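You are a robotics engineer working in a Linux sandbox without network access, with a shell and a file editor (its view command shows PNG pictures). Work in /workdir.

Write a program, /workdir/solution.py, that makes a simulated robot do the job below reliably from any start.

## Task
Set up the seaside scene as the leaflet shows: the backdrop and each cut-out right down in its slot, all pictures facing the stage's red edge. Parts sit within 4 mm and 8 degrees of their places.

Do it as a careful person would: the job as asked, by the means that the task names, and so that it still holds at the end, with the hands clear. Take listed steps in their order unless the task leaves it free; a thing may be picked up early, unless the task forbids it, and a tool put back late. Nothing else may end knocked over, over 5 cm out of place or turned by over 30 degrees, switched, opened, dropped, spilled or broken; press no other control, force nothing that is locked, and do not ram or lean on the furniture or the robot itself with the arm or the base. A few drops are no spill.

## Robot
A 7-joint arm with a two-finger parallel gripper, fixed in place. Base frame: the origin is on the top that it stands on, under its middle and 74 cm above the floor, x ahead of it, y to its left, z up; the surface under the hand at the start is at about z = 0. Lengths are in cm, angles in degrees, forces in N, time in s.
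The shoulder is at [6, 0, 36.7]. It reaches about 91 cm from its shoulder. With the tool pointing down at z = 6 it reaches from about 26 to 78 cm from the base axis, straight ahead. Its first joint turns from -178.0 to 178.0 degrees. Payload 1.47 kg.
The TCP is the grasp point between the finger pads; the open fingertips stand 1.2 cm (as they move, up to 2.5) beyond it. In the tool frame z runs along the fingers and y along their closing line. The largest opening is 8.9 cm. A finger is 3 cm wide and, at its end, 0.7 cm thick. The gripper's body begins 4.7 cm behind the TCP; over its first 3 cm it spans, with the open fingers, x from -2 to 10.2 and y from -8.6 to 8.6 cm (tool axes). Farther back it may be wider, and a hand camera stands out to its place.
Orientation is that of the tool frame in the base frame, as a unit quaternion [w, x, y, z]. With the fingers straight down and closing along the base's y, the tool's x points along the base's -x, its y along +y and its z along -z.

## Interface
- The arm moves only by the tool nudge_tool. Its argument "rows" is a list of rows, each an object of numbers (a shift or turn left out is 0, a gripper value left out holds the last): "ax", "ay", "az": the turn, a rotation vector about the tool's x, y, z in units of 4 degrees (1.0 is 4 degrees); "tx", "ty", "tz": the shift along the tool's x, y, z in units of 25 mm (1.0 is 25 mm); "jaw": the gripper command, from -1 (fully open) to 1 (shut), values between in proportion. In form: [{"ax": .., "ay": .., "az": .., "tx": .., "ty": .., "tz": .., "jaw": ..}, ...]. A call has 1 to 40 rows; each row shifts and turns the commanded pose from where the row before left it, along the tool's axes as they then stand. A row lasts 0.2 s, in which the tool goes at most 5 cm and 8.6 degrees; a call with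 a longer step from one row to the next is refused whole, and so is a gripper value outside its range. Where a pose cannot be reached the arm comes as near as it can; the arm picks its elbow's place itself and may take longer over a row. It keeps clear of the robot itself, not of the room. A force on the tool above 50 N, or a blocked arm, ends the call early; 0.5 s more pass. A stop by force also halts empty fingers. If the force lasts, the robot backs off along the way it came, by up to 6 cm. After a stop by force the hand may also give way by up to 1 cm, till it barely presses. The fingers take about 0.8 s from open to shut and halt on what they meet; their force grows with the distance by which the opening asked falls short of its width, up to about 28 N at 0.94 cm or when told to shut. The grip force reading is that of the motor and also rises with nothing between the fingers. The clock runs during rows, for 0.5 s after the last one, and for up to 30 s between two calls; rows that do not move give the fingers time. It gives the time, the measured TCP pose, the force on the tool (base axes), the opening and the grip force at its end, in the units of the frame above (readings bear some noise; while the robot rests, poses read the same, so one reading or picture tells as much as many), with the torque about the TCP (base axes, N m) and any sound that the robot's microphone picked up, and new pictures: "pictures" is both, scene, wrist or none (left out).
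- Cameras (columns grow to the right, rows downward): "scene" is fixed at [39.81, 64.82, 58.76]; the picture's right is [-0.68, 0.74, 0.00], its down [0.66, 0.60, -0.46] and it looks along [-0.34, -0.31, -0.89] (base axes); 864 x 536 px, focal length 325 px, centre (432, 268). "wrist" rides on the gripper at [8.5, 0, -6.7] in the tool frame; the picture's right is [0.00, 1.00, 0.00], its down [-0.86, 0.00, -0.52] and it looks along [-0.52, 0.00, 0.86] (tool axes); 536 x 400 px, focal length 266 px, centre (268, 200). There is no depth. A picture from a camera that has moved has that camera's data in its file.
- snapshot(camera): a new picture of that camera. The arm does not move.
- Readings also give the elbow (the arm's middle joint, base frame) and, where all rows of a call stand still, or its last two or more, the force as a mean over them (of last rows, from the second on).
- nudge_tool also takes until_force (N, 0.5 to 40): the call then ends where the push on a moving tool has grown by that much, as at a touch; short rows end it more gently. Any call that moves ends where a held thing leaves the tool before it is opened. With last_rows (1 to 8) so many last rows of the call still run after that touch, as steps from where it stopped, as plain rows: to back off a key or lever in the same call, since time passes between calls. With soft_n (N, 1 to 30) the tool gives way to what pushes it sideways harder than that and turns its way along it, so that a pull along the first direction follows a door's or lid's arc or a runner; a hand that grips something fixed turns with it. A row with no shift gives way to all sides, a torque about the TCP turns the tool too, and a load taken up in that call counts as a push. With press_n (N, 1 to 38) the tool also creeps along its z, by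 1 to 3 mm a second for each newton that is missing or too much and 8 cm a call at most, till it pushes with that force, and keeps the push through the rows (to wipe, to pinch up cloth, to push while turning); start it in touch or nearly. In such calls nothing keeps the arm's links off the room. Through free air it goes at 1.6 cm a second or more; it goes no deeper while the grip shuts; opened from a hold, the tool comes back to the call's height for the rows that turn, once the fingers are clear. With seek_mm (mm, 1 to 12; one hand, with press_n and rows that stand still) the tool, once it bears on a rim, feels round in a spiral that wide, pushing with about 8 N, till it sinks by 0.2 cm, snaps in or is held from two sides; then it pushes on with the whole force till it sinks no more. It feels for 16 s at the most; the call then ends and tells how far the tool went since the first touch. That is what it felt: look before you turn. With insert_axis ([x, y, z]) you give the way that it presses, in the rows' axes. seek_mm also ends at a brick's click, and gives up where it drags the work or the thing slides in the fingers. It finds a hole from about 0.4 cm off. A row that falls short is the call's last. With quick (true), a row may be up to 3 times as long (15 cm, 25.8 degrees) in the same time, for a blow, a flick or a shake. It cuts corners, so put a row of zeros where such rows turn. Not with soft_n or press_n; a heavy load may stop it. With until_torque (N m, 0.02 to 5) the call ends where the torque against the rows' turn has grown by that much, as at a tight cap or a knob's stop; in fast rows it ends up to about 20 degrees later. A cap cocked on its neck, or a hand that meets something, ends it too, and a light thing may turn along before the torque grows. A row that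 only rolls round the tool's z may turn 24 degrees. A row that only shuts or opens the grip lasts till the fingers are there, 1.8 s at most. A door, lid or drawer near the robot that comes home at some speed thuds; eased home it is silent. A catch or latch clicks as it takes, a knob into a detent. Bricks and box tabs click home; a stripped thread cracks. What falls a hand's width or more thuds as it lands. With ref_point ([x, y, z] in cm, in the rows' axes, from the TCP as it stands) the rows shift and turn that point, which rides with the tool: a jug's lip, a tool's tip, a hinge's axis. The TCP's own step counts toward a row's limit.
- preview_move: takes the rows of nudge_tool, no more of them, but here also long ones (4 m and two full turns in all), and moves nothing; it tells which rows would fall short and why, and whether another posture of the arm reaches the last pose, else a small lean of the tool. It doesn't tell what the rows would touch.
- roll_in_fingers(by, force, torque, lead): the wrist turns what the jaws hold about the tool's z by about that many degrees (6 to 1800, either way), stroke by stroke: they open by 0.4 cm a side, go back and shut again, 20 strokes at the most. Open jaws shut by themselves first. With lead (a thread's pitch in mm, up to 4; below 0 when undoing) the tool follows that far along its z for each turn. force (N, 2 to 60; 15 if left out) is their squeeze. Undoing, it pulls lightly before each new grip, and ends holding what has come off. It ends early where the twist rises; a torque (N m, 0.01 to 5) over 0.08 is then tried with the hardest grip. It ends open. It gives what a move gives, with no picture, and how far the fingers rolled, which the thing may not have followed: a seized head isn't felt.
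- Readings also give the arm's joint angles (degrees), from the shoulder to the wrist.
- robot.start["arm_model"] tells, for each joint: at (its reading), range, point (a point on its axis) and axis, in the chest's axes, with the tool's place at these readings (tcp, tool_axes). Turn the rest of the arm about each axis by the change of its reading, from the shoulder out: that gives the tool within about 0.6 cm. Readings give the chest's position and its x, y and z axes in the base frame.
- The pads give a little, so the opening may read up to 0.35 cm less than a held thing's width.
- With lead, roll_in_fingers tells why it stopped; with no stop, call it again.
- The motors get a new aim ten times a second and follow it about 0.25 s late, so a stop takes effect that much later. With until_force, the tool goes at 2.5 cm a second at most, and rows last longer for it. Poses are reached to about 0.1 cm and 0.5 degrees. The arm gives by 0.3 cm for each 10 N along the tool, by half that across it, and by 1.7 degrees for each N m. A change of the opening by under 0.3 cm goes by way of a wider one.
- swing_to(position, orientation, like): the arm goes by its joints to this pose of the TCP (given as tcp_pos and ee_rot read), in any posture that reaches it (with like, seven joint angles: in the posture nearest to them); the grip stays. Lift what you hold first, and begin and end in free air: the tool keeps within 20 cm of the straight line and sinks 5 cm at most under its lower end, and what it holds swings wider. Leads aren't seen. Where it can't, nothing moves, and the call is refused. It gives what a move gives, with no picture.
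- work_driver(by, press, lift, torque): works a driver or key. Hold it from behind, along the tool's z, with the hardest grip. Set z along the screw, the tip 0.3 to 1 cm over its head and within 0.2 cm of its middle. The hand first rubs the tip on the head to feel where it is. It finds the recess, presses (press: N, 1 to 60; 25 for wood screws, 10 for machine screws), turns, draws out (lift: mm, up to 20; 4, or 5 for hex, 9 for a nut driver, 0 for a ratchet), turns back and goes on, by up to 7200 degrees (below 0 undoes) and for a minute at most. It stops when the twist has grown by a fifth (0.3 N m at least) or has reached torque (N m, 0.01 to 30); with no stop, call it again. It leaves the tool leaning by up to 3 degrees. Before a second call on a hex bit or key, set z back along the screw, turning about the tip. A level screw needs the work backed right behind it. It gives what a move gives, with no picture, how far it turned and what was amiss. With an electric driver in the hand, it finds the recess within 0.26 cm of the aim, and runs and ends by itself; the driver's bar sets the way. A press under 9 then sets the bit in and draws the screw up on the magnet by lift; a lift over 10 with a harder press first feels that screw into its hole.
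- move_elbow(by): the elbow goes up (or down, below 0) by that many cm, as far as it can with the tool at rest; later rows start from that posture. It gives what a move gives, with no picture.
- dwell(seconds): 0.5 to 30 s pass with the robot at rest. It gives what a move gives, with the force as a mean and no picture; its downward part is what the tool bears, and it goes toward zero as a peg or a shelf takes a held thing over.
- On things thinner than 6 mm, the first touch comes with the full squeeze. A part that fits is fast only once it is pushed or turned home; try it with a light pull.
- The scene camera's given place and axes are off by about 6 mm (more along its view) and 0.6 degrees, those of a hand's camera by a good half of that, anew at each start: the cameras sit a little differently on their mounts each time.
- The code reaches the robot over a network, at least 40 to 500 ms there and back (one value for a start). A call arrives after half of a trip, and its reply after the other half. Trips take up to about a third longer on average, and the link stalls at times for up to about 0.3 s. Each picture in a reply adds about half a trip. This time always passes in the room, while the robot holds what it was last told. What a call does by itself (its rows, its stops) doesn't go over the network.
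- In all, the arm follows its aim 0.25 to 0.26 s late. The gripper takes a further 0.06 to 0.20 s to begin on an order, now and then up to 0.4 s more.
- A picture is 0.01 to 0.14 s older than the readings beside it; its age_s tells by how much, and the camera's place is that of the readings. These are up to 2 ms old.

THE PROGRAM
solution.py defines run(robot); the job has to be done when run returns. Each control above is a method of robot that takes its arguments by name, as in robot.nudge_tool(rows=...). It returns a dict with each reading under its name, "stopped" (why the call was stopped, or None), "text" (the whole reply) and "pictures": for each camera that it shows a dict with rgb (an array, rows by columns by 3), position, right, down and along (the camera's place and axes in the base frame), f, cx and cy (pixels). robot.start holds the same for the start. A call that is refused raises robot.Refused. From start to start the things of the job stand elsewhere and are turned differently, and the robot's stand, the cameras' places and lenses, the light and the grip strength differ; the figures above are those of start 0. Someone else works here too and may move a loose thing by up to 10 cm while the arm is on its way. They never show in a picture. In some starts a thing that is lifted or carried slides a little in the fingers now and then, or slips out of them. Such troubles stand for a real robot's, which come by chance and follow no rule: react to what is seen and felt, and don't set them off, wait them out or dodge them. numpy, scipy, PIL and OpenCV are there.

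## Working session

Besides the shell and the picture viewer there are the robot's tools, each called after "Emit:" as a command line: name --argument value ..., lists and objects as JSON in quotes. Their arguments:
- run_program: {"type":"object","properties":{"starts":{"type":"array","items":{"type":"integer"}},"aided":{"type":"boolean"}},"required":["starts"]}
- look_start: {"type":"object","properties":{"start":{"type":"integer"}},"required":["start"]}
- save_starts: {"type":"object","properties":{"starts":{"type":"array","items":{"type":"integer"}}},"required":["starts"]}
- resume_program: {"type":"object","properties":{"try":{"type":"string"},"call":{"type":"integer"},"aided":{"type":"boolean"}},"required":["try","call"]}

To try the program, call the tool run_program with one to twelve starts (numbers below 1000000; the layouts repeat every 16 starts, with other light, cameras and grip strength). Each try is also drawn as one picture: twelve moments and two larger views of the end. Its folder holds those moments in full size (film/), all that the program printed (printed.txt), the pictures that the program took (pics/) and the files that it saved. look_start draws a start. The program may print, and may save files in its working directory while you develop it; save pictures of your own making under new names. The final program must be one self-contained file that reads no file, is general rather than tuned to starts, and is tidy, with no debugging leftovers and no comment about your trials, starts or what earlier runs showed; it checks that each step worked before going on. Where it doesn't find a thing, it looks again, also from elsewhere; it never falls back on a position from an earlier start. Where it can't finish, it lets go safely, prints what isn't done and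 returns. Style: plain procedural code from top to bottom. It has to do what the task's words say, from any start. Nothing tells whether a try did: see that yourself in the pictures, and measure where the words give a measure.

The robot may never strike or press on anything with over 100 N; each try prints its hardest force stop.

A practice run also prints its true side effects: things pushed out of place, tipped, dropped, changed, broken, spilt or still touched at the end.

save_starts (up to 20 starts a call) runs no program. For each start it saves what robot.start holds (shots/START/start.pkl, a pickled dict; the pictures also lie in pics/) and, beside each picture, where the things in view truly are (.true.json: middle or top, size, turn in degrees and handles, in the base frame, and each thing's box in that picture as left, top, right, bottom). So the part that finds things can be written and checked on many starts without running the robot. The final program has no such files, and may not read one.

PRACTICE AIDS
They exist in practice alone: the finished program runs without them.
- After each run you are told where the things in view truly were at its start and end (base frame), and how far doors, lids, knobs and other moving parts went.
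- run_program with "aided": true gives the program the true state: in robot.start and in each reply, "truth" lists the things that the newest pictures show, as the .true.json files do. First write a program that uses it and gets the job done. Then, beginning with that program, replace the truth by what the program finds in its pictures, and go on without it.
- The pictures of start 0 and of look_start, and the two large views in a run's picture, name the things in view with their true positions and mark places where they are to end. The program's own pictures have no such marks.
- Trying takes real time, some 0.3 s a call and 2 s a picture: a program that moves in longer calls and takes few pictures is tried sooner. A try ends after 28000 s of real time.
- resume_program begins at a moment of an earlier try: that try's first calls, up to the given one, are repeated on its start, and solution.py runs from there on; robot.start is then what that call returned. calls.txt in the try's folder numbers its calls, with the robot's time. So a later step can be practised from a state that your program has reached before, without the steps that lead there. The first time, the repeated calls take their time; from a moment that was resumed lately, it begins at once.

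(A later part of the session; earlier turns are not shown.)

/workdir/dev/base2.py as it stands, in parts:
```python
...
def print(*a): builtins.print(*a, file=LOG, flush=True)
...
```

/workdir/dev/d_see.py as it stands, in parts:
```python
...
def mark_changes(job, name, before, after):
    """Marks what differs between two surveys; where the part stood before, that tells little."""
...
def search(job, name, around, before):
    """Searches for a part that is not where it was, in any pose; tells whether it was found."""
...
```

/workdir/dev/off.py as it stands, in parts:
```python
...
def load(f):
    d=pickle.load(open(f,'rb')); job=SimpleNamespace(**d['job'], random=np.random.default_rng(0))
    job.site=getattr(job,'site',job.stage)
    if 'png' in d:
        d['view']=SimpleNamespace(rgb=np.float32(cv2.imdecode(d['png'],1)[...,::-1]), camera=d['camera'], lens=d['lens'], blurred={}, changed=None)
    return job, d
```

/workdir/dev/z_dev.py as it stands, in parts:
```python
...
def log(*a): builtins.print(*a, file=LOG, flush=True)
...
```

Emit:
run_program --starts '[0,5]' --aided true

```text
start 0: the program ran to its end; ended at 5270 s after 3807 calls; force stops 0; side effects: none; picture: runs/019_start0/film.png
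truly, at the start (base frame, cm): seaside backdrop middle [39.0, 61.0, 8.5], turned -90.0 degrees; lighthouse cut-out middle [29.5, 14.0, 6.8], turned -90.0 degrees; balloon cut-out middle [27.5, 64.5, 6.7], turned -90.0 degrees; pine tree cut-out middle [27.5, 72.0, 6.4], turned -90.0 degrees; sailing boat cut-out middle [29.5, 21.6, 5.5], turned -90.0 degrees; beach hut cut-out middle [19.5, 21.5, 5.0], turned -90.0 degrees; camper van cut-out middle [18.5, 64.5, 4.1], turned -90.0 degrees; sandcastle cut-out middle [19.5, 14.0, 4.2], turned -90.0 degrees; parasol cut-out middle [18.5, 72.0, 4.7], turned -90.0 degrees; slotted stage middle [24.0, 43.0, 2.2], turned -90.0 degrees; cut-out board middle [27.5, 43.0, 2.1], turned -90.0 degrees
truly, at the end (base frame, cm): seaside backdrop middle [32.4, 40.7, 9.1], turned -87.0 degrees; lighthouse cut-out middle [26.7, 50.9, 7.4], turned -87.0 degrees; balloon cut-out middle [28.0, 65.9, 5.2], turned -82.0 degrees; pine tree cut-out middle [26.0, 49.9, 5.2], turned 92.0 degrees; sailing boat cut-out middle [22.0, 16.8, 3.5], turned 92.0 degrees; beach hut cut-out middle [15.8, 19.2, 1.4], turned -6.0 degrees; camper van cut-out middle [16.6, 52.1, 6.1], turned -88.0 degrees; sandcastle cut-out middle [17.2, 43.3, 4.8], turned -86.0 degrees; parasol cut-out middle [17.6, 36.3, 5.3], turned -87.0 degrees; slotted stage middle [24.4, 40.3, 2.2], turned -87.0 degrees; cut-out board middle [27.5, 43.0, 2.1], turned -90.0 degrees
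Not done: pine tree, balloon, beach hut, sailing boat, camper van

start 5: the program ran to its end; ended at 1979 s after 2059 calls; force stops 0; side effects: none; picture: runs/019_start5/film.png
truly, at the start (base frame, cm): seaside backdrop middle [44.0, 56.0, 8.5], turned -90.0 degrees; lighthouse cut-out middle [34.5, 9.0, 6.8], turned -90.0 degrees; balloon cut-out middle [32.5, 59.5, 6.7], turned -90.0 degrees; pine tree cut-out middle [32.5, 67.0, 6.4], turned -90.0 degrees; sailing boat cut-out middle [34.5, 16.6, 5.5], turned -90.0 degrees; beach hut cut-out middle [24.5, 16.5, 5.0], turned -90.0 degrees; camper van cut-out middle [23.5, 59.5, 4.1], turned -90.0 degrees; sandcastle cut-out middle [24.5, 9.0, 4.2], turned -90.0 degrees; parasol cut-out middle [23.5, 67.0, 4.7], turned -90.0 degrees; slotted stage middle [29.0, 38.0, 2.2], turned -90.0 degrees; cut-out board middle [32.5, 38.0, 2.1], turned -90.0 degrees; seaside scene leaflet middle [58.5, 2.3, 13.3], turned -90.0 degrees
truly, at the end (base frame, cm): seaside backdrop middle [37.2, 38.1, 9.1], turned -90.0 degrees; lighthouse cut-out middle [27.9, 14.1, 1.4], turned 176.0 degrees; balloon cut-out middle [32.1, 32.8, 3.6], turned -49.0 degrees; pine tree cut-out middle [32.2, 27.4, 7.0], turned -90.0 degrees; sailing boat cut-out middle [28.4, 16.5, 5.9], turned -91.0 degrees; beach hut cut-out middle [27.2, 27.4, 5.6], turned -90.0 degrees; camper van cut-out middle [22.1, 48.4, 4.7], turned -90.0 degrees; sandcastle cut-out middle [22.1, 41.4, 4.8], turned -90.0 degrees; parasol cut-out middle [22.2, 34.4, 5.3], turned -90.0 degrees; slotted stage middle [29.1, 38.0, 2.2], turned -90.0 degrees; cut-out board middle [32.5, 38.0, 2.1], turned -90.0 degrees
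Not done: balloon, lighthouse, sailing boat
```

```bash
cd /workdir; cat > dev/brief.sh <<'E'
#!/bin/sh
# brief.sh run_dir [width] : compact view of a log
grep -v -e preview -e ' look ' -e best_pose -e 'fit_stage True' -e '=====' -e ' lower ' -e STOP -e survey -e 'bring ' -e 'take True' -e wiggle -e feel_tab -e 'insert .* True' $1/log.txt | sed -e 's/ carry .*//' -e 's/  */ /g' -e 's/[0-9]* opts //' -e 's/ yaw / y/; s/ tilt / t/g; s/ foot / f/' -e 's/-0\. /0 /g; s/0\. /0 /g; s/ r\[ *0 0 -*0\.\]//' | cut -c1-${2:-200}
E
dev/brief.sh runs/019_start5 170
```

```text
[32 t39 9s] locate backdrop True [44.1 56. 8.62] [15.02 17.99 -0.6 ] | true [44.0, 56.0, 8.5] y-90.0 t0 f1.3
[43 t45 5s] plan backdrop 1 goals grip [ 0 -0.12 12.09] kind [ 12 -90 0] w 0.6 t12 depth 1.4 goal [8. 0 0.]
DROP backdrop at [10.66 6.93 16.05] gap 0.01
[57 t69 0s] insert backdrop False
[69 t83 7s] locate backdrop False [44.1 56. 8.62] [15.07 18.05 -0.6 ] | true [39.7, 44.5, 8.3] y-90.0 t0 f1.1
[89 t114 10s] locate backdrop True [39.85 44.49 8.13] [10.9 6.52 -1.09] r[ 0.1 -0.3 0 ] | true [39.7, 44.5, 8.3] y-90.0 t0 f1.1
[89 t114 34s] search backdrop True around [37.04 38. 13.99] | true [39.7, 44.5, 8.3] y-90.0 t0 f1.1
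[96 t120 1s] plan backdrop 1 goals grip [ 0 5.4 11.6] kind [ 0 -90 0] w 0.6 t0 depth 1.4 goal [8. 0 0.]
[111 t143 3s] push_in depth 1.43 of 1.4 gap 0.6
[123 t157 8s] is_seated backdrop True | true [37.0, 38.1, 9.1] y-90.0 t0 f1.9
RESULT backdrop True
[129 t166 9s] locate pine tree True [32.58 67.02 6.57] [ 3.55 29. -0.6 ] | true [32.5, 67.0, 6.4] y-90.0 t0 f1.3
[140 t174 7s] plan pine tree 1 goals grip [ 0 -0.12 9.24] kind [ 12 -90 0] w 0.6 t12 depth 0.65 goal [ 3. -10.5 0 ]
DROP pine tree at [ 2.11 -2.57 12.91] gap 0.0
[156 t202 0s] insert pine tree False
[168 t217 7s] locate pine tree False [32.58 67.02 6.57] [ 3.5 29.04 -0.6 ] | true [31.1, 35.6, 8.4] y-90.0 t0 f3.3
[191 t252 16s] locate pine tree True [31.11 35.54 8.65] [ 2.16 -2.35 1.48] r[ 0.2 -0.6 0.6] | true [31.1, 35.6, 8.4] y-90.0 t0 f3.3
[191 t252 42s] search pine tree True around [32.01 27.47 11.85] | true [31.1, 35.6, 8.4] y-90.0 t0 f3.3
[198 t258 2s] plan pine tree 1 goals grip [0 0 9.] kind [ 0 -90 0] w 0.6 t1 depth 0.65 goal [ 3. -10.5 0 ]
[216 t287 13s] push_in depth 0.64 of 0.65 gap 0.6
[230 t302 8s] is_seated pine tree True | true [32.0, 27.5, 7.0] y-90.0 t0 f1.9
RESULT pine tree True
[236 t311 9s] locate balloon True [32.61 59.55 6.85] [ 3.48 21.55 -0.6 ] r[0 0 0.1] | true [32.5, 59.5, 6.7] y-90.0 t0 f1.3
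[243 t317 2s] plan balloon 1 goals grip [0 0 9.05] kind [ 0 -90 0] w 0.6 t0 depth 0.65 goal [ 3. -3.5 0 ]
DROP balloon at [ 3.06 -1.19 12.9 ] gap 0.59
[260 t342 3s] push_in depth -2.58 of 0.65 gap 0.59
[274 t359 8s] push_in depth -0.15 of 0.65 gap 0.59
[283 t371 16s] push_in depth -0.11 of 0.65 gap 0.59
[291 t383 15s] push_in depth -0.09 of 0.65 gap 0.59
[301 t396 16s] push_in depth -0.04 of 0.65 gap 0.59
[309 t407 13s] push_in depth 0.02 of 0.65 gap 0.59
[316 t418 12s] push_in depth 0.04 of 0.65 gap 0.59
[330 t442 14s] push_in depth 0.11 of 0.65 gap 0.59
[337 t453 10s] push_in depth 0.22 of 0.65 gap 0.62
[347 t467 12s] push_in depth 0.30 of 0.65 gap 0.62
[355 t479 12s] push_in depth 0.45 of 0.65 gap 0.62
[369 t499 6s] push_in depth 0.66 of 0.65 gap 0.62
[381 t513 7s] is_seated balloon False | true [31.7, 32.4, 3.6] y-49.0 t90 f3.3
[387 t520 8s] locate balloon False [31.04 32.77 5.68] [ 1.56 -5.3 -1.74] r[-2.1 7. -7.2] | true [31.7, 32.4, 3.6] y-49.0 t90 f3.3
[407 t558 17s] locate balloon True [31.78 32.42 3.65] [-0.22 -8.24 0.44] r[-32. 89.4 33.7] | true [31.7, 32.4, 3.6] y-49.0 t90 f3.3
[407 t558 43s] search balloon True around [32.49 34.19 8.89] | true [31.7, 32.4, 3.6] y-49.0 t90 f3.3
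[421 t570 1s] plan balloon 1 goals NONE
[421 t570 1s] plan balloon 28 goals NONE
[421 t570 1s] plan balloon 29 goals NONE
[421 t570 1s] plan balloon 29 goals NONE
[423 t570 8s] plan balloon 29 goals NONE
[429 t570 4s] plan balloon 29 goals grip [0 -0.12 9.04] kind [ 12. 90 -37.] w 0.6 t54 depth 1.4 goal [ -2. -10.5 0 ]
[435 t570 5s] plan balloon 29 goals grip [0 -0.12 9.04] kind [ 12. 90 -37.] w 0.6 t54 depth 1.4 goal [ -2. -10.5 0 ]
[437 t570 2s] plan balloon 29 goals grip [0 0 8.8] kind [ 0 90 -37.] w 0.6 t53 depth 1.4 goal [ -2. -10.5 0 ]
[437 t570 0s] plan balloon 3 goals NONE
[437 t570 0s] drag balloon False [-3.75 -8. 0.3 ] r[-127.3 0 127.3]
[437 t570 0s] drag balloon False [ -3.75 -11. 0.3 ] r[-127.3 0 127.3]
[437 t570 0s] drag balloon False [-3.75 -4. 0.3 ] r[-127.3 0 127.3]
RESULT balloon False
[469 t604 24s] locate lighthouse True [34.52 9.05 6.97] [ 5.51 -28.99 -0.6 ] | true [34.5, 9.0, 6.8] y-90.0 t0 f1.3
[640 t614 83s] plan lighthouse 1 goals NONE
[644 t614 3s] plan lighthouse 24 goals grip [0 0 8.3] kind [ 0 90 0] w 0.6 t0 depth 1.4 goal [ -7. -10.5 0 ]
DROP lighthouse at [ -3.74 -15.81 12.27] gap 0.0
[658 t667 0s] insert lighthouse False
[670 t680 8s] locate lighthouse False [34.52 9.05 6.97] [ 5.47 -28.97 -0.6 ] | true [27.9, 14.1, 1.4] y176.0 t90 f1.1
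[756 t694 31s] locate lighthouse False [28.75 33.56 6.99] [ 0.06 -1.86 0.36] r[ 29.5 -30.5 72.2] | true [27.9, 14.1, 1.4] y176.0 t90 f1.1
[824 t747 28s] locate lighthouse False [22.11 48.82 7.64] [-4.89 12.6 1.13] r[ 40.2 -16.4 -51.1] | true [27.9, 14.1, 1.4] y176.0 t90 f1.1
[870 t792 19s] locate lighthouse True [28.01 14.01 1.53] [ -0.73 -19.88 -1.89] r[ 72.8 66.7 -72. ] | true [27.9, 14.1, 1.4] y176.0 t90 f1.1
[870 t792 209s] search lighthouse True around [22.18 27.72 12.17] | true [27.9, 14.1, 1.4] y176.0 t90 f1.1
[884 t804 1s] plan lighthouse 1 goals NONE
[884 t804 1s] plan lighthouse 26 goals NONE
[884 t804 1s] plan lighthouse 27 goals NONE
[892 t804 11s] plan lighthouse 27 goals grip [0 -0.12 9.54] kind [ 12. 90 -37.] w 0.6 t54 depth 0.85 goal [ 3. 10.5 0 ]
[894 t804 2s] plan lighthouse 27 goals grip [0 0 9.05] kind [ 0 90 -37.] w 0.6 t53 depth 0.65 goal [ 3. 10.5 0 ]
[896 t804 2s] plan lighthouse 27 goals grip [0 0 9.05] kind [ 0 90 -37.] w 0.6 t53 depth 0.65 goal [ 3. 10.5 0 ]
[896 t804 0s] plan lighthouse 3 goals NONE
[896 t804 0s] drag lighthouse False [ -3.5 -11. 0.3] r[-127.3 0 127.3]
[896 t804 0s] drag lighthouse False [-3.5 -4. 0.3] r[-127.3 0 127.3]
[896 t804 0s] drag lighthouse False [-3.5 0 0.3] r[-127.3 0 127.3]
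RESULT lighthouse False
[905 t825 12s] locate beach hut True [24.4 16.51 5.06] [ -4.48 -21.47 -0.66] r[ 0.3 -3.9 -1.4] | true [24.3, 16.5, 5.0] y-90.0 t3 f1.3
[923 t837 3s] plan beach hut 1 goals grip [0 0 4.85] kind [ 0 -90 0.] w 0.6 t4 depth 0.65 goal [ -2. -10.5 0 ]
DROP beach hut at [ -2.21 -11.88 8.77] gap 0.61
[942 t868 5s] push_in depth -1.71 of 0.65 gap 0.61
[956 t883 11s] push_in depth 0.68 of 0.65 gap 0.61
[979 t899 13s] is_seated beach hut False | true [26.9, 27.1, 5.8] y-90.0 t7 f1.8
[1001 t906 13s] locate beach hut True [27.04 27.13 5.88] [ -1.95 -10.6 0.17] r[ 7.4 -0.8 2.1] | true [26.9, 27.1, 5.8] y-90.0 t7 f1.8
[1019 t918 4s] plan beach hut 1 goals grip [0 0 5.6] kind [ 0 -90 0.] w 0.6 t7 depth 1.4 goal [ -2. -10.5 0 ]
[1038 t949 24s] push_in depth 1.02 of 1.4 gap 0.59
[1066 t964 15s] is_seated beach hut False | true [27.2, 27.1, 5.8] y-90.0 t6 f1.8
[1081 t973 14s] locate beach hut True [27.21 27.14 5.89] [ -1.95 -10.54 0.18] r[ 6.4 -0.6 1.7] | true [27.2, 27.1, 5.8] y-90.0 t6 f1.8
[1100 t984 4s] plan beach hut 1 goals grip [0 0 5.6] kind [ 0 -90 0.] w 0.6 t6 depth 1.4 goal [ -2. -10.5 0 ]
[1117 t1012 21s] push_in depth 1.35 of 1.4 gap 0.57
[1139 t1027 14s] is_seated beach hut True | true [27.2, 27.4, 5.6] y-90.0 t0 f1.9
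RESULT beach hut True
[1161 t1035 16s] locate sailing boat True [34.57 16.47 5.67] [ 5.24 -21.56 -0.6 ] r[0 0 -0.7] | true [34.5, 16.6, 5.5] y-90.0 t0 f1.3
[1179 t1048 3s] plan sailing boat 1 goals grip [0 0 5.7] kind [ 0 -90 0] w 0.6 t0 depth 1.4 goal [-2. 3.5 0 ]
DROP sailing boat at [ -0.91 -21.46 9.42] gap 0.0
[1195 t1073 0s] insert sailing boat False
[1223 t1088 18s] locate sailing boat False [34.57 16.47 5.67] [ 5.24 -21.53 -0.6 ] r[0 0 -0.5] | true [28.4, 16.5, 5.9] y-91.0 t0 f1.7
[1347 t1096 37s] locate sailing boat True [21.58 51.25 4.57] [-5.33 13.24 -0.68] r[ 31.2 -43.6 -71.3] | true [28.4, 16.5, 5.9] y-91.0 t0 f1.7
[1347 t1096 69s] search sailing boat True around [27.27 41.47 10.88] | true [28.4, 16.5, 5.9] y-91.0 t0 f1.7
[1441 t1122 25s] plan sailing boat 1 goals grip [0 1.16 5.7 ] kind [ 0 -90 31.] w 0.6 t49 depth 1.4 goal [-2. 3.5 0 ]
[1451 t1151 9s] take False gap 0.0 | true [28.4, 16.5, 5.9] y-91.0 t0 f1.7
[1503 t1170 17s] locate sailing boat False [21.58 51.25 4.57] [-5.33 13.24 -0.68] r[ 31.2 -43.6 -71.3] | true [28.4, 16.5, 5.9] y-91.0 t0 f1.7
[1538 t1205 16s] locate sailing boat False [23.25 51.08 3.38] [-3.36 11.8 0.33] r[-32.4 -92.5 -14.3] | true [28.4, 16.5, 5.9] y-91.0 t0 f1.7
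[1583 t1303 18s] locate sailing boat False [23.14 51.3 2.51] [-3.47 12.17 -1.63] r[ -3.7 -77.2 -39.5] | true [28.4, 16.5, 5.9] y-91.0 t0 f1.7
[1627 t1367 19s] locate sailing boat False [25.68 16.54 8.23] [ -3.29 -21.38 1.98] r[ 0.5 -7.4 -0.8] | true [28.4, 16.5, 5.9] y-91.0 t0 f1.7
[1662 t1404 306s] search sailing boat False around [21.86 48.79 5.1 ] | true [28.4, 16.5, 5.9] y-91.0 t0 f1.7
RESULT sailing boat False
[1679 t1423 20s] locate sandcastle True [24.33 8.98 4.41] [ -4.93 -28.96 -0.55] r[-0.5 -4.8 -0.5] | true [24.3, 9.0, 4.2] y-90.0 t4 f1.3
[1691 t1431 9s] plan sandcastle 1 goals grip [0 0.12 3.34] kind [-12. -90 0.] w 0.6 t13 depth 1.4 goal [-7. 3.5 0 ]
DROP sandcastle at [ -6.08 -14.49 7.1 ] gap 0.6
[1709 t1463 3s] push_in depth -2.18 of 1.4 gap 0.6
[1724 t1485 21s] push_in depth 1.37 of 1.4 gap 0.6
[1736 t1499 8s] is_seated sandcastle True | true [22.1, 41.5, 4.8] y-90.0 t0 f1.9
RESULT sandcastle True
[1742 t1506 8s] locate parasol True [23.58 67. 4.87] [-5.4 29.09 -0.6 ] r[0 0 -0.4] | true [23.5, 67.0, 4.7] y-90.0 t0 f1.3
[1753 t1513 5s] plan parasol 1 goals grip [ 0 -0.12 4.59] kind [ 12 -90 0] w 0.6 t12 depth 1.4 goal [-7. -3.5 0 ]
DROP parasol at [-8.89 14.3 8.35] gap 0.6
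[1772 t1544 3s] push_in depth -2.10 of 1.4 gap 0.6
[1783 t1559 7s] push_in depth 1.32 of 1.4 gap 0.6
[1795 t1573 8s] is_seated parasol True | true [22.2, 34.3, 5.3] y-90.0 t0 f1.9
RESULT parasol True
[1801 t1580 7s] locate camper van True [23.53 59.44 4.2 ] [-5.5 21.54 -0.6 ] r[0 0 -0.4] | true [23.5, 59.5, 4.1] y-90.0 t0 f1.3
[1808 t1587 2s] plan camper van 1 goals grip [0 0 3.] kind [ 0 -90 0] w 0.6 t0 depth 1.4 goal [-7. 10.5 0 ]
DROP camper van at [-6.93 11.39 6.92] gap 0.59
[1825 t1614 4s] push_in depth -2.69 of 1.4 gap 0.59
[1838 t1632 11s] push_in depth 0.20 of 1.4 gap 0.59
[1846 t1644 14s] push_in depth 0.48 of 1.4 gap 0.59
[1856 t1661 3s] push_in depth -1.76 of 1.4 gap 0.59
[1866 t1677 3s] push_in depth -1.40 of 1.4 gap 0.59
[1876 t1692 4s] push_in depth -0.80 of 1.4 gap 0.59
[1886 t1709 4s] push_in depth -1.56 of 1.4 gap 0.59
[1896 t1725 4s] push_in depth -1.06 of 1.4 gap 0.59
[1906 t1741 4s] push_in depth -1.94 of 1.4 gap 0.59
[1916 t1757 4s] push_in depth -1.22 of 1.4 gap 0.59
[1926 t1773 4s] push_in depth -1.76 of 1.4 gap 0.59
[1936 t1789 4s] push_in depth -2.00 of 1.4 gap 0.59
[1946 t1804 4s] push_in depth -1.47 of 1.4 gap 0.59
[1956 t1821 4s] push_in depth -1.71 of 1.4 gap 0.59
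[1966 t1836 4s] push_in depth -2.00 of 1.4 gap 0.59
[1977 t1854 6s] push_in depth 1.26 of 1.4 gap 0.59
[1989 t1869 8s] is_seated camper van False | true [21.5, 43.2, 6.2] y-90.0 t43 f2.2
[1995 t1875 7s] locate camper van False [21.45 49.12 4.5 ] [-7.58 11.38 -0.29] r[ 6.3 -1.2 7.6] | true [21.5, 43.2, 6.2] y-90.0 t43 f2.2
[2015 t1914 15s] locate camper van True [21.51 43.16 6.26] [-7.66 4.36 1.85] r[-44.2 -1.3 -1.2] | true [21.5, 43.2, 6.2] y-90.0 t43 f2.2
[2015 t1914 48s] search camper van True around [21.41 48.53 5.64] | true [21.5, 43.2, 6.2] y-90.0 t43 f2.2
[2022 t1921 2s] plan camper van 1 goals grip [0 2.04 3.95] kind [ 24. -90 0.] w 0.6 t20 depth 1.4 goal [-7. 10.5 0 ]
[2046 t1963 20s] push_in depth 1.39 of 1.4 gap 0.62
[2058 t1977 8s] is_seated camper van True | true [22.1, 48.4, 4.7] y-90.0 t0 f1.9
RESULT camper van True
```

View /workdir/runs/019_start5/film.png

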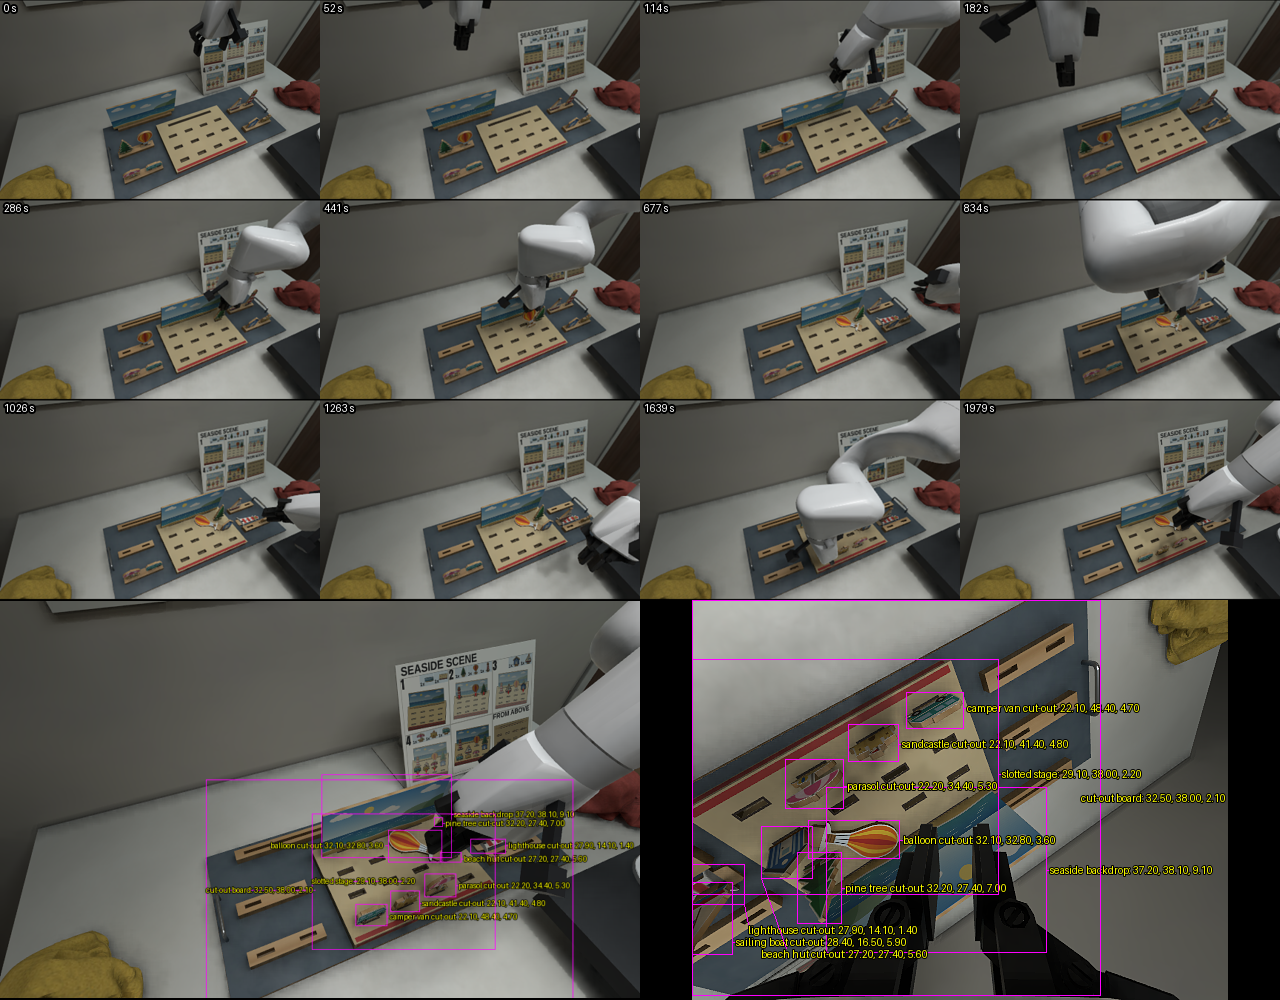

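```bash
cd /workdir; dev/brief.sh runs/019_start0 150 | grep -v 'plan .* NONE' | awk '/push_in/{n++; s=s" "$6; next} {if(n){print "   push_in x" n ":" s; n=0; s=""} print}' | cut -c1-150 | head -120
```

```text
[32 t42 10s] locate backdrop True [38.94 61.04 8.5 ] [14.92 18.07 -0.6 ] | true [39.0, 61.0, 8.5] y-90.0 t0 f1.3
[43 t48 6s] plan backdrop 1 goals grip [ 0 -0.12 12.09] kind [ 12 -90 0] w 0.6 t12 depth 1.4 goal [8. 0 0.]
DROP backdrop at [10.4 5.89 15.94] gap 0.02
[57 t74 0s] insert backdrop False
[69 t88 7s] locate backdrop False [38.94 61.04 8.5 ] [14.99 18.08 -0.6 ] | true [33.7, 49.0, 8.3] y-90.0 t6 f1.1
[119 t185 13s] locate backdrop True [33.97 49.04 7.91] [10.66 6.02 -1.15] r[ 0.3 -6.6 0.2] | true [33.7, 49.0, 8.3] y-90.0 t6 f1.1
[119 t185 114s] search backdrop True around [31.98 43.14 13.72] | true [33.7, 49.0, 8.3] y-90.0 t6 f1.1
[126 t191 2s] plan backdrop 1 goals grip [ 0 0 11.6] kind [ 0 -90 0.] w 0.6 t7 depth 1.4 goal [8. 0 0.]
   push_in x1: 1.40
[156 t233 7s] is_seated backdrop True | true [31.8, 43.0, 9.1] y-90.0 t2 f1.9
RESULT backdrop True
[162 t241 9s] locate pine tree True [27.57 72. 6.45] [ 3.53 28.98 -0.6 ] | true [27.5, 72.0, 6.4] y-90.0 t0 f1.3
[196 t248 35s] plan pine tree 1 goals grip [0 0.84 9.7 ] kind [ 24 -90 0] w 0.6 t24 depth 0.65 goal [ 3. -10.5 0 ]
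DROP pine tree at [ 2.02 1.41 13.57] gap 0.0
[212 t285 0s] insert pine tree False
[224 t302 9s] locate pine tree False [27.57 72. 6.45] [ 3.58 29.07 -0.6 ] | true [26.1, 52.7, 5.2] y89.0 t107 f1.1
[258 t374 14s] locate pine tree True [26.28 52.74 5.12] [2.18 6.23 2.95] r[-107.5 0.6 -1.6] | true [26.1, 52.7, 5.2] y89.0 t107 f1.1
[258 t374 77s] search pine tree True around [26.95 32.52 11.71] | true [26.1, 52.7, 5.2] y89.0 t107 f1.1
[265 t380 6s] plan pine tree 29 goals grip [0 0 8.25] kind [ 0 -90 37.] w 0.6 t53 depth 1.4 goal [-2. 3.5 0 ]
[267 t380 2s] plan pine tree 29 goals grip [0 0 8.25] kind [ 0 -90 37.] w 0.6 t53 depth 1.4 goal [-2. 3.5 0 ]
[269 t380 2s] plan pine tree 29 goals grip [0 0 8.25] kind [ 0 -90 37.] w 0.6 t53 depth 1.4 goal [-2. 3.5 0 ]
[269 t380 0s] drag pine tree False [-4.3 8. 0.3] r[ 0 -90 -0.]
[269 t380 0s] drag pine tree False [-4.3 4. 0.3] r[ 0 -90 -0.]
[269 t380 0s] drag pine tree False [-4.3 11. 0.3] r[ 0 -90 -0.]
RESULT pine tree False
[275 t401 9s] locate balloon True [27.52 64.53 6.72] [ 3.51 21.57 -0.6 ] | true [27.5, 64.5, 6.7] y-90.0 t0 f1.3
[286 t408 7s] plan balloon 1 goals grip [ 0 -0.12 9.29] kind [ 12 -90 0] w 0.6 t12 depth 0.65 goal [ 3. -3.5 0 ]
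DROP balloon at [ 3.94 17.04 13.09] gap 0.0
[302 t436 0s] insert balloon False
[314 t451 8s] locate balloon False [27.52 64.53 6.72] [ 3.52 21.63 -0.6 ] | true [28.0, 65.8, 5.2] y-82.0 t85 f2.0
[371 t573 14s] locate balloon True [27.96 65.86 5.31] [ 4.06 18.88 1.64] r[-84.5 -1.4 -0.1] | true [28.0, 65.8, 5.2] y-82.0 t85 f2.0
[371 t573 147s] search balloon True around [27.01 39.4 11.87] | true [28.0, 65.8, 5.2] y-82.0 t85 f2.0
[517 t584 11s] plan balloon 29 goals grip [0 0.97 9.04] kind [ 12. -90 37.] w 0.6 t54 depth 1.4 goal [-2. 10.5 0 ]
[521 t584 5s] plan balloon 29 goals grip [0 0 8.8] kind [ 0 -90 37.] w 0.6 t53 depth 1.4 goal [-2. 10.5 0 ]
[525 t584 4s] plan balloon 29 goals grip [0 0 8.8] kind [ 0 -90 37.] w 0.6 t53 depth 1.4 goal [-2. 10.5 0 ]
[525 t584 0s] drag balloon False [-3.75 11. 0.3 ] r[ 0 -90 -0.]
[525 t584 0s] drag balloon False [-3.75 8. 0.3 ] r[ 0 -90 -0.]
[525 t584 0s] drag balloon False [-3.75 4. 0.3 ] r[ 0 -90 -0.]
RESULT balloon False
[547 t640 14s] locate lighthouse True [29.52 14.02 6.85] [ 5.54 -29. -0.6 ] | true [29.5, 14.0, 6.8] y-90.0 t0 f1.3
[566 t652 5s] plan lighthouse 1 goals grip [0 0 9.05] kind [ 0 90 0] w 0.6 t0 depth 0.65 goal [ 3. 10.5 0 ]
DROP lighthouse at [ 4.03 -18. 12.94] gap 0.0
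[583 t683 0s] insert lighthouse False
[596 t699 8s] locate lighthouse False [29.52 14.02 6.85] [ 5.57 -28.98 -0.6 ] | true [27.6, 25.0, 6.6] y-102.0 t0 f1.1
[696 t712 41s] locate lighthouse False [26.72 48.19 8.59] [4.73 4.23 1.78] r[ 24.2 -31.3 -123. ] | true [27.6, 25.0, 6.6] y-102.0 t0 f1.1
[777 t776 17s] locate lighthouse False [20.63 28.73 6.56] [ -0.59 -13.53 0.24] r[ 6.8 -42.7 11.2] | true [27.6, 25.0, 6.6] y-102.0 t0 f1.1
[794 t809 18s] locate lighthouse False [16.35 48.17 -1.35] [-7.27 1.42 -6.4 ] r[-60.5 -26.4 -32.5] | true [27.6, 25.0, 6.6] y-102.0 t0 f1.1
[848 t847 29s] locate lighthouse False [29.83 47.98 5.52] [ 6.15 7.97 -0.65] r[ 24.1 -49.1 109.3] | true [27.6, 25.0, 6.6] y-102.0 t0 f1.1
[938 t907 23s] locate lighthouse True [27.64 25.02 6.72] [ 3.67 -17.99 -0.72] r[ -0.3 0.1 -10.5] | true [27.6, 25.0, 6.6] y-102.0 t0 f1.1
[938 t907 380s] search lighthouse True around [27.02 53.26 12. ] | true [27.6, 25.0, 6.6] y-102.0 t0 f1.1
[962 t919 8s] plan lighthouse 1 goals grip [ 0 -0.12 9.29] kind [ 12 -90 0] w 0.6 t12 depth 0.65 goal [ 3. 10.5 0 ]
   push_in x1: 0.63
[993 t964 9s] is_seated lighthouse True | true [27.0, 53.5, 7.4] y-90.0 t0 f1.9
RESULT lighthouse True
[1015 t974 20s] locate beach hut True [19.53 21.5 5. ] [ -4.44 -21.51 -0.6 ] | true [19.5, 21.5, 5.0] y-90.0 t0 f1.3
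[1031 t987 3s] plan beach hut 1 goals grip [0 0 4.6] kind [ 0 -90 0] w 0.6 t0 depth 1.4 goal [ -2. -10.5 0 ]
DROP beach hut at [ -4.2 -20.44 8.54] gap 0.03
[1045 t1008 0s] insert beach hut False
[1074 t1025 18s] locate beach hut False [19.53 21.5 5. ] [ -4.45 -21.51 -0.6 ] | true [16.4, 19.2, 2.3] y-12.0 t94 f1.0
[1094 t1059 21s] locate beach hut False [16.01 21.41 5.74] [ -7.19 -23.44 1.29] r[ 6.7 -76.9 -127.3] | true [16.4, 19.2, 2.3] y-12.0 t94 f1.0
[1109 t1094 23s] locate beach hut False [24.39 55.43 2.29] [ 0.89 12.02 -3.22] r[ -4.2 -16. -47. ] | true [16.4, 19.2, 2.3] y-12.0 t94 f1.0
[1126 t1130 23s] locate beach hut False [16.35 19.04 2.76] [ -7.49 -22.56 -2.34] r[ 32.4 -23.2 57.5] | true [16.4, 19.2, 2.3] y-12.0 t94 f1.0
[1157 t1170 18s] locate beach hut False [17.9 29.42 3.04] [ -4.05 -13.82 -1.31] r[-43.2 -50.2 61.1] | true [16.4, 19.2, 2.3] y-12.0 t94 f1.0
[1172 t1200 12s] locate beach hut False [29.27 39.01 4.57] [ 5.29 -1.7 1.45] r[ 42.8 -105.7 97.9] | true [16.4, 19.2, 2.3] y-12.0 t94 f1.0
[1204 t1243 17s] locate beach hut False [17.95 56.57 3.3 ] [-3.9 13.65 -0.82] r[ 41.6 -59.5 -56.7] | true [16.4, 19.2, 2.3] y-12.0 t94 f1.0
[1244 t1310 13s] locate beach hut False [14.98 49.21 5.63] [-10.52 4.76 3.32] r[-120.8 -75.1 -87.9] | true [16.4, 19.2, 2.3] y-12.0 t94 f1.0
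[1274 t1326 403s] search beach hut False around [21.91 32.41 10.03] | true [16.4, 19.2, 2.3] y-12.0 t94 f1.0
RESULT beach hut False
[1281 t1348 16s] locate sailing boat True [29.58 21.46 5.55] [ 5.6 -21.55 -0.6 ] | true [29.5, 21.6, 5.5] y-90.0 t0 f1.3
[1288 t1357 2s] plan sailing boat 1 goals grip [0 0 5.7] kind [ 0 -90 0] w 0.6 t0 depth 1.4 goal [-2. 3.5 0 ]
DROP sailing boat at [ -2.04 -16.56 9.47] gap 0.0
[1303 t1383 0s] insert sailing boat False
[1318 t1399 10s] locate sailing boat False [29.58 21.46 5.55] [ 5.63 -21.57 -0.6 ] r[0 0 -0.1] | true [22.0, 16.8, 3.5] y92.0 t109 f-0.6
[1351 t1441 20s] locate sailing boat False [22.76 16.71 2.57] [ -1.19 -23.64 0.15] r[107.9 0.4 -0.7] | true [22.0, 16.8, 3.5] y92.0 t109 f-0.6
[1482 t1690 16s] locate sailing boat False [21.31 16.57 3.97] [ -2.58 -23.8 1.6 ] r[108.9 -0.9 -1.6] | true [22.0, 16.8, 3.5] y92.0 t109 f-0.6
[1530 t1734 437s] search sailing boat False around [21.81 46.45 10.71] | true [22.0, 16.8, 3.5] y92.0 t109 f-0.6
RESULT sailing boat False
[1544 t1751 19s] locate sandcastle True [19.56 13.87 4.25] [ -4.4 -29.19 -0.6 ] | true [19.5, 13.9, 4.2] y-90.0 t0 f1.3
[1578 t1759 33s] plan sandcastle 1 goals grip [0 0.12 3.34] kind [-12 -90 4] w 0.6 t13 depth 1.4 goal [-7. 3.5 0 ]
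[1589 t1783 20s] take False gap 0.6 | true [19.7, 14.1, 5.1] y-90.0 t4 f2.2
[1620 t1803 18s] locate sandcastle True [19.74 14. 4.31] [ -4.32 -29.01 -0.53] r[0.7 4.5 0.4] | true [19.7, 14.0, 4.2] y-90.0 t5 f1.3
[1627 t1812 3s] plan sandcastle 1 goals grip [0 0 3.1] kind [ 0 -90 -0.] w 0.6 t5 depth 1.4 goal [-7. 3.5 0 ]
DROP sandcastle at [-6.46 -2.42 7.03] gap 0.61
   push_in x3: -2.50 0.74 1.12
[1681 t1898 8s] is_seated sandcastle False | true [17.0, 42.8, 6.2] y-90.0 t0 f3.3
[1687 t1904 8s] locate sandcastle False [17.08 46.51 4.44] [-7.32 3.66 -0.35] r[ 7.1 13. 0.8] | true [17.0, 42.8, 6.2] y-90.0 t0 f3.3
[1707 t1938 13s] locate sandcastle True [17. 42.77 6.32] [-7.01 -0.21 1.47] r[-0.4 -0.1 -0.5] | true [17.0, 42.8, 6.2] y-90.0 t0 f3.3
[1707 t1938 41s] search sandcastle True around [16.97 46.83 5.83] | true [17.0, 42.8, 6.2] y-90.0 t0 f3.3
[1714 t1945 2s] plan sandcastle 1 goals grip [0 0 3.1] kind [ 0 -90 0] w 0.6 t0 depth 1.4 goal [-7. 3.5 0 ]
   push_in x1: 1.31
[1743 t1990 7s] is_seated sandcastle True | true [17.0, 46.6, 4.8] y-90.0 t0 f1.9
RESULT sandcastle True
[1749 t1998 9s] locate parasol True [18.57 72.02 4.75] [-5.41 28.97 -0.6 ] | true [18.5, 72.0, 4.7] y-90.0 t0 f1.3
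[1759 t2005 7s] plan parasol 1 goals grip [ 0 -0.12 4.59] kind [ 12 -90 0] w 0.6 t12 depth 1.4 goal [-7. -3.5 0 ]
DROP parasol at [-8.95 -0.18 8.45] gap 0.59
   push_in x2: -1.09 1.34
[1801 t2068 8s] is_seated parasol True | true [17.0, 39.5, 5.3] y-90.0 t0 f1.9
RESULT parasol True
[1807 t2075 9s] locate camper van True [18.55 64.44 4.07] [-5.62 21.41 -0.6 ] r[0 0 0.1] | true [18.5, 64.5, 4.1] y-90.0 t0 f1.3
[1814 t2083 2s] plan camper van 1 goals grip [0 0 3.] kind [ 0 -90 0] w 0.6 t0 depth 1.4 goal [-7. 10.5 0 ]
DROP camper van at [-5.8 19.57 6.85] gap 0.61
[1829 t2107 0s] fit_stage False [23.97 42.95 3.3 ] r[0 0 -0.1] | true [24.3, 40.0, 2.2] y-
   push_in x1: -2.43
[1839 t2123 0s] fit_stage False [23.97 42.95 3.3 ] r[0 0 -0.1] | true [24.3, 40.0, 2.2] y-
   push_in x1: 0.17
[1846 t2136 0s] fit_stage False [23.97 42.95 3.3 ] r[0 0 -0.1] | true [24.3, 40.0, 2.2] y-
   push_in x1: 0.20
[1853 t2149 0s] fit_stage False [23.97 42.95 3.3 ] r[0 0 -0.1] | true [24.3, 40.0, 2.2] y-
   push_in x1: 0.21
[1860 t2162 0s] fit_stage False [23.97 42.95 3.3 ] r[0 0 -0.1] | true [24.3, 40.0, 2.2] y-
   push_in x1: 0.26
[1867 t2175 0s] fit_stage False [23.97 42.95 3.3 ] r[0 0 -0.1] | true [24.3, 40.0, 2.2] y-
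   push_in x1: 0.30
[1874 t2188 0s] fit_stage False [23.97 42.95 3.3 ] r[0 0 -0.1] | true [24.3, 40.0, 2.2] y-
   push_in x1: 0.29
[1887 t2214 0s] fit_stage False [23.97 42.95 3.3 ] r[0 0 -0.1] | true [24.3, 40.0, 2.2] y-
   push_in x1: -0.20
[1901 t2235 0s] fit_stage False [23.97 42.95 3.3 ] r[0 0 -0.1] | true [24.3, 40.0, 2.2] y-
   push_in x1: -0.11
[1908 t2247 0s] fit_stage False [23.97 42.95 3.3 ] r[0 0 -0.1] | true [24.3, 40.0, 2.2] y-
```

```bash
cd /workdir; awk '/===== lighthouse/,/RESULT lighthouse/' runs/017_start19/log.txt | grep -v -e preview -e ' look ' -e fit_stage | cut -c1-260 | head -20; for r in 016_start1 016_start3; do awk '/===== backdrop/,/RESULT backdrop/' runs/$r/log.txt | grep -v -e preview -e ' look ' -e fit_stage -e best_pose| cut -c1-260 | sed -n 3,7p; done; grep -l "left the" runs/*/log.txt runs/*/printed.txt runs/*/calls.txt 2>/dev/null | head -30
```

```text
===== lighthouse
[195 t255 0s] best_pose lighthouse [29.47 -0.93  2.79] r[-0.   0.   0.2] 0.408
[195 t255 0s] best_pose lighthouse [29.46 -0.93  2.79] r[-0.1  0.   1.8] 0.412
[195 t255 17s] locate lighthouse True [29.47 -0.93  6.94] | true [29.5, -1.0, 6.8] yaw -90.0 tilt 0 foot 1.3
[222 t257 31s] plan lighthouse 1 goals grip [-0.   -0.66  9.75] w 0.6 tilt 24 depth 0.6 goal [26.91 38.49  3.39] r[-0.   0.   0.2] carry [[25.0, -1.6, 17.0], [24.9, 37.8, 17.0], [26.9, 37.8, 17.0]]
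[230 t281 14s] take lighthouse True gap 0.61
[232 t285 4s] move STOP [25.08 18.28 16.91] want [24.91 37.83 17.04] F [-0.6, -1.1, -0.5] gap 0.01 stopped in row 10: the held thing left the tool; the commanded pose is
[267 t305 0s] best_pose lighthouse [27.58 -1.64  2.79] r[-0.   0.   0.2] 0.041
[267 t305 0s] best_pose lighthouse [27.63 -1.18  2.66] r[  8.7  -0.8 -19.8] 0.052
[267 t305 21s] locate lighthouse False [29.47 -0.93  6.94] | true [25.0, 13.1, 4.6] yaw -90.0 tilt 73 foot 0.7
[276 t316 11s] best_pose lighthouse [24.98  9.19  3.55] r[-73.1  -3.3  -4.2] 0.292
[293 t339 0s] best_pose lighthouse [24.96  9.2   3.52] r[-73.1  -3.3  -4.2] 0.303
[293 t339 0s] best_pose lighthouse [24.97  9.21  3.41] r[-72.2  -0.6  -0. ] 0.331
[293 t339 21s] locate lighthouse True [24.94 13.16  4.68] | true [25.0, 13.1, 4.6] yaw -90.0 tilt 73 foot 0.7
[293 t339 45s] search lighthouse True around [25.1  20.2  24.45]
[294 t341 3s] plan lighthouse 1 goals NONE
[294 t341 39s] plan lighthouse 28 goals NONE
RESULT lighthouse False
[35 t51 4s] plan backdrop 1 goals grip [ 0.    0.   11.15] w 0.6 tilt 0 depth 1.4 goal [31.95 42.97  3.34] r[0.  0.  0.1] carry [[32.0, 43.0, 18.4]]
[43 t67 15s] take backdrop True gap 0.58
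[47 t76 4s] lower [31.95 42.93  3.32] r[ 0.1 -0.1  0.2] gap 0.58 F [0.5, 0.5, -1.4] | true [31.9, 43.0, 9.1] yaw -90.0 tilt 0 foot 1.9
[47 t76 9s] insert backdrop True
[59 t93 9s] is_seated backdrop True | true [32.0, 43.0, 9.1] yaw -90.0 tilt 0 foot 1.9
[38 t42 4s] plan backdrop 1 goals grip [-0.   -0.   11.15] w 0.6 tilt 0 depth 1.4 goal [32.02 27.96  3.31] r[-0.  0.  0.] carry [[32.0, 28.0, 18.4]]
[46 t58 15s] take backdrop True gap 0.58
[47 t60 3s] move STOP [32.34 28.17 18.43] want [32.02 27.96 18.36] F [0.3, -0.2, -0.2] gap 0.02 stopped in row 8: the held thing left the tool; the commanded pose is 
[59 t75 9s] is_seated backdrop False | true [31.9, 38.0, 6.0] yaw -92.0 tilt 49 foot 1.0
[65 t81 8s] locate backdrop False [31.   28.36  9.69] | true [31.9, 38.0, 6.0] yaw -92.0 tilt 49 foot 1.0
runs/010_start21/log.txt
runs/012_start0/log.txt
runs/016_start3/log.txt
runs/017_start19/log.txt
runs/008_start6/printed.txt
```

```bash
cd /workdir; head -5 runs/017_start19/calls.txt | cut -c1-200; grep -h -o "stopped.*" runs/*/calls.txt | sed 's/[0-9.]\+/N/g' | cut -c1-100 | sort | uniq -c | sort -rn | head; for d in runs/*; do echo -n "$(basename $d):$(wc -l < $d/calls.txt) "; done
```

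```text
1 1.1 s nudge_tool
2 2.7 s nudge_tool
3 2.9 s preview_move
4 3.8 s nudge_tool
5 5.1 s nudge_tool
002_start1: 003_start0:17 004_start3:57 005_start3:26 006_start0:10 007_start0:198 008_start1:112 008_start2:112 008_start4:112 008_start5:106 008_start6:110 008_start7:106 008_start8:112 008_start9:112 009_start3:158 010_start10:121 010_start11:121 010_start12:122 010_start13:121 010_start14:121 010_start15:126 010_start16:121 010_start17:122 010_start18:121 010_start20:121 010_start21:12 010_start22:123 011_start0:227 012_start0:165 012_start13:175 013_start1:23 013_start10:23 013_start11:23 013_start12:23 013_start2:23 013_start3:22 013_start4:23 013_start5:23 013_start6:23 013_start7:23 013_start8:23 013_start9:23 014_start12:124 014_start8:138 014_start9:122 015_start0:372 015_start3:679 016_start1:1067 016_start2:437 016_start3:666 016_start5:554 017_start1:574 017_start12:933 017_start19:575 017_start7:365 018_start12:504 018_start3:1220 019_start0:3807 019_start5:2059 bash: runs/002_start1/calls.txt: No such file or directory
```

```bash
cd /workdir; cat > dev/cases.py <<'E'
from off import *
import re
def cases(run):
    """(name, before view, after view, job at search, search views, truth, drop point)"""
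    L=open(f'/workdir/runs/{run}/log.txt').read().split('\n'); out=[]
    ids=sorted(int(f[-8:-4]) for f in glob.glob(f'/workdir/runs/{run}/view_*.pkl'))
    last=lambda n: max(i for i in ids if i<=n)
    for i,l in enumerate(L):
        if l.startswith('====='): name=l[6:]; surveys=[]; drop=None
        if l.startswith('DROP'): drop=np.array(re.search(r'\[(.*)\]',l).group(1).split(),float)
        m=re.match(r'\[(\d+) .*?\] (\w+) ',l)
        if not m: continue
        n=int(m.group(1))
        if m.group(2)=='look' and ' e88 d44 tcp' in l: surveys.append(last(n))
        if m.group(2)=='search' and len(surveys)>1: out.append(SimpleNamespace(run=run,name=name,before=surveys[0],after=surveys[-1],views=[i for i in ids if surveys[-1]<i<=n],drop=drop,end=n))
    return out
def view(run,n): return load(f'/workdir/runs/{run}/view_{n:04d}.pkl')
E
cat > /tmp/c1.py <<'E'
from cases import *
ims=[]
for c in cases('019_start0')[:6]+cases('019_start5')[3:5]:
    job,d=view(c.run,c.after); after=d['view']; before=view(c.run,c.before)[1]['view']
    mark_changes(job,c.name,before,after)
    im=after.rgb.copy(); im[...,0]=np.maximum(im[...,0],255*after.changed); im[...,2]=np.maximum(im[...,2],255*after.changed)
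    im=np.ascontiguousarray(np.uint8(im[:270,30:510,::-1])); cv2.putText(im,f'{c.run} {c.name}',(5,260),0,0.5,(0,255,255)); ims.append(im)
cv2.imwrite('/tmp/m.png',np.vstack([np.hstack(ims[i:i+2]) for i in range(0,8,2)]))
E
dev/py /tmp/c1.py
```

```text
Traceback (most recent call last):
  File "/tmp/c1.py", line 8, in <module>
    cv2.imwrite('/tmp/m.png',np.vstack([np.hstack(ims[i:i+2]) for i in range(0,8,2)]))
                             ~~~~~~~~~^^^^^^^^^^^^^^^^^^^^^^^^^^^^^^^^^^^^^^^^^^^^^^^
ValueError: all the input array dimensions except for the concatenation axis must match exactly, but along dimension 1, the array at index 0 has size 960 and the array at index 3 has size 480
```

View /tmp/m.png

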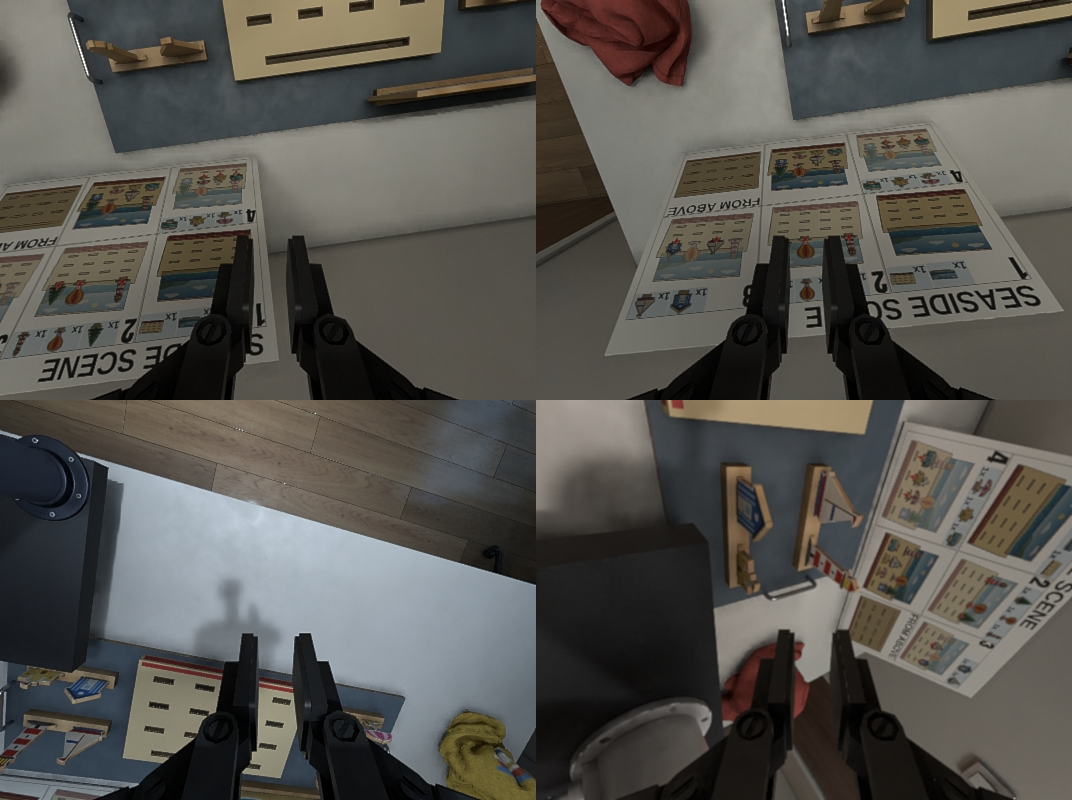

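```bash
cd /workdir; sed -i "s/cases('019_start0')\[:6\]+cases('019_start5')\[3:5\]/cases('019_start0')[:6]+cases('019_start5')[2:4]/" /tmp/c1.py; dev/py /tmp/c1.py; cat > /tmp/c0.py <<'E'
from cases import *
for r in ('019_start0','019_start5'):
    for c in cases(r): print(c.run,c.name,c.before,c.after,c.views[:6],c.drop)
E
dev/py /tmp/c0.py
```

```text
019_start0 backdrop 36 73 [77, 80, 83, 86, 89, 92] [10.4   5.89 15.94]
019_start0 pine tree 166 228 [232, 236, 240, 244, 249, 252] [ 2.02  1.41 13.57]
019_start0 balloon 279 318 [322, 325, 328, 331, 334, 337] [ 3.94 17.04 13.09]
019_start0 sailing boat 1285 1322 [1326, 1329, 1332, 1340, 1351, 1354] [ -2.04 -16.56   9.47]
019_start0 sandcastle 1548 1691 [1695, 1698, 1701, 1704, 1707] [-6.46 -2.42  7.03]
019_start0 camper van 1811 2015 [2018, 2022, 2025, 2028, 2031, 2034] [-5.8  19.57  6.85]
019_start5 backdrop 36 73 [77, 80, 83, 86, 89] [10.66  6.93 16.05]
019_start5 pine tree 133 172 [176, 179, 182, 188, 191] [ 2.11 -2.57 12.91]
019_start5 balloon 240 391 [395, 398, 401, 404, 407] [ 3.06 -1.19 12.9 ]
019_start5 camper van 1805 1999 [2003, 2006, 2009, 2012, 2015] [-6.93 11.39  6.92]
```

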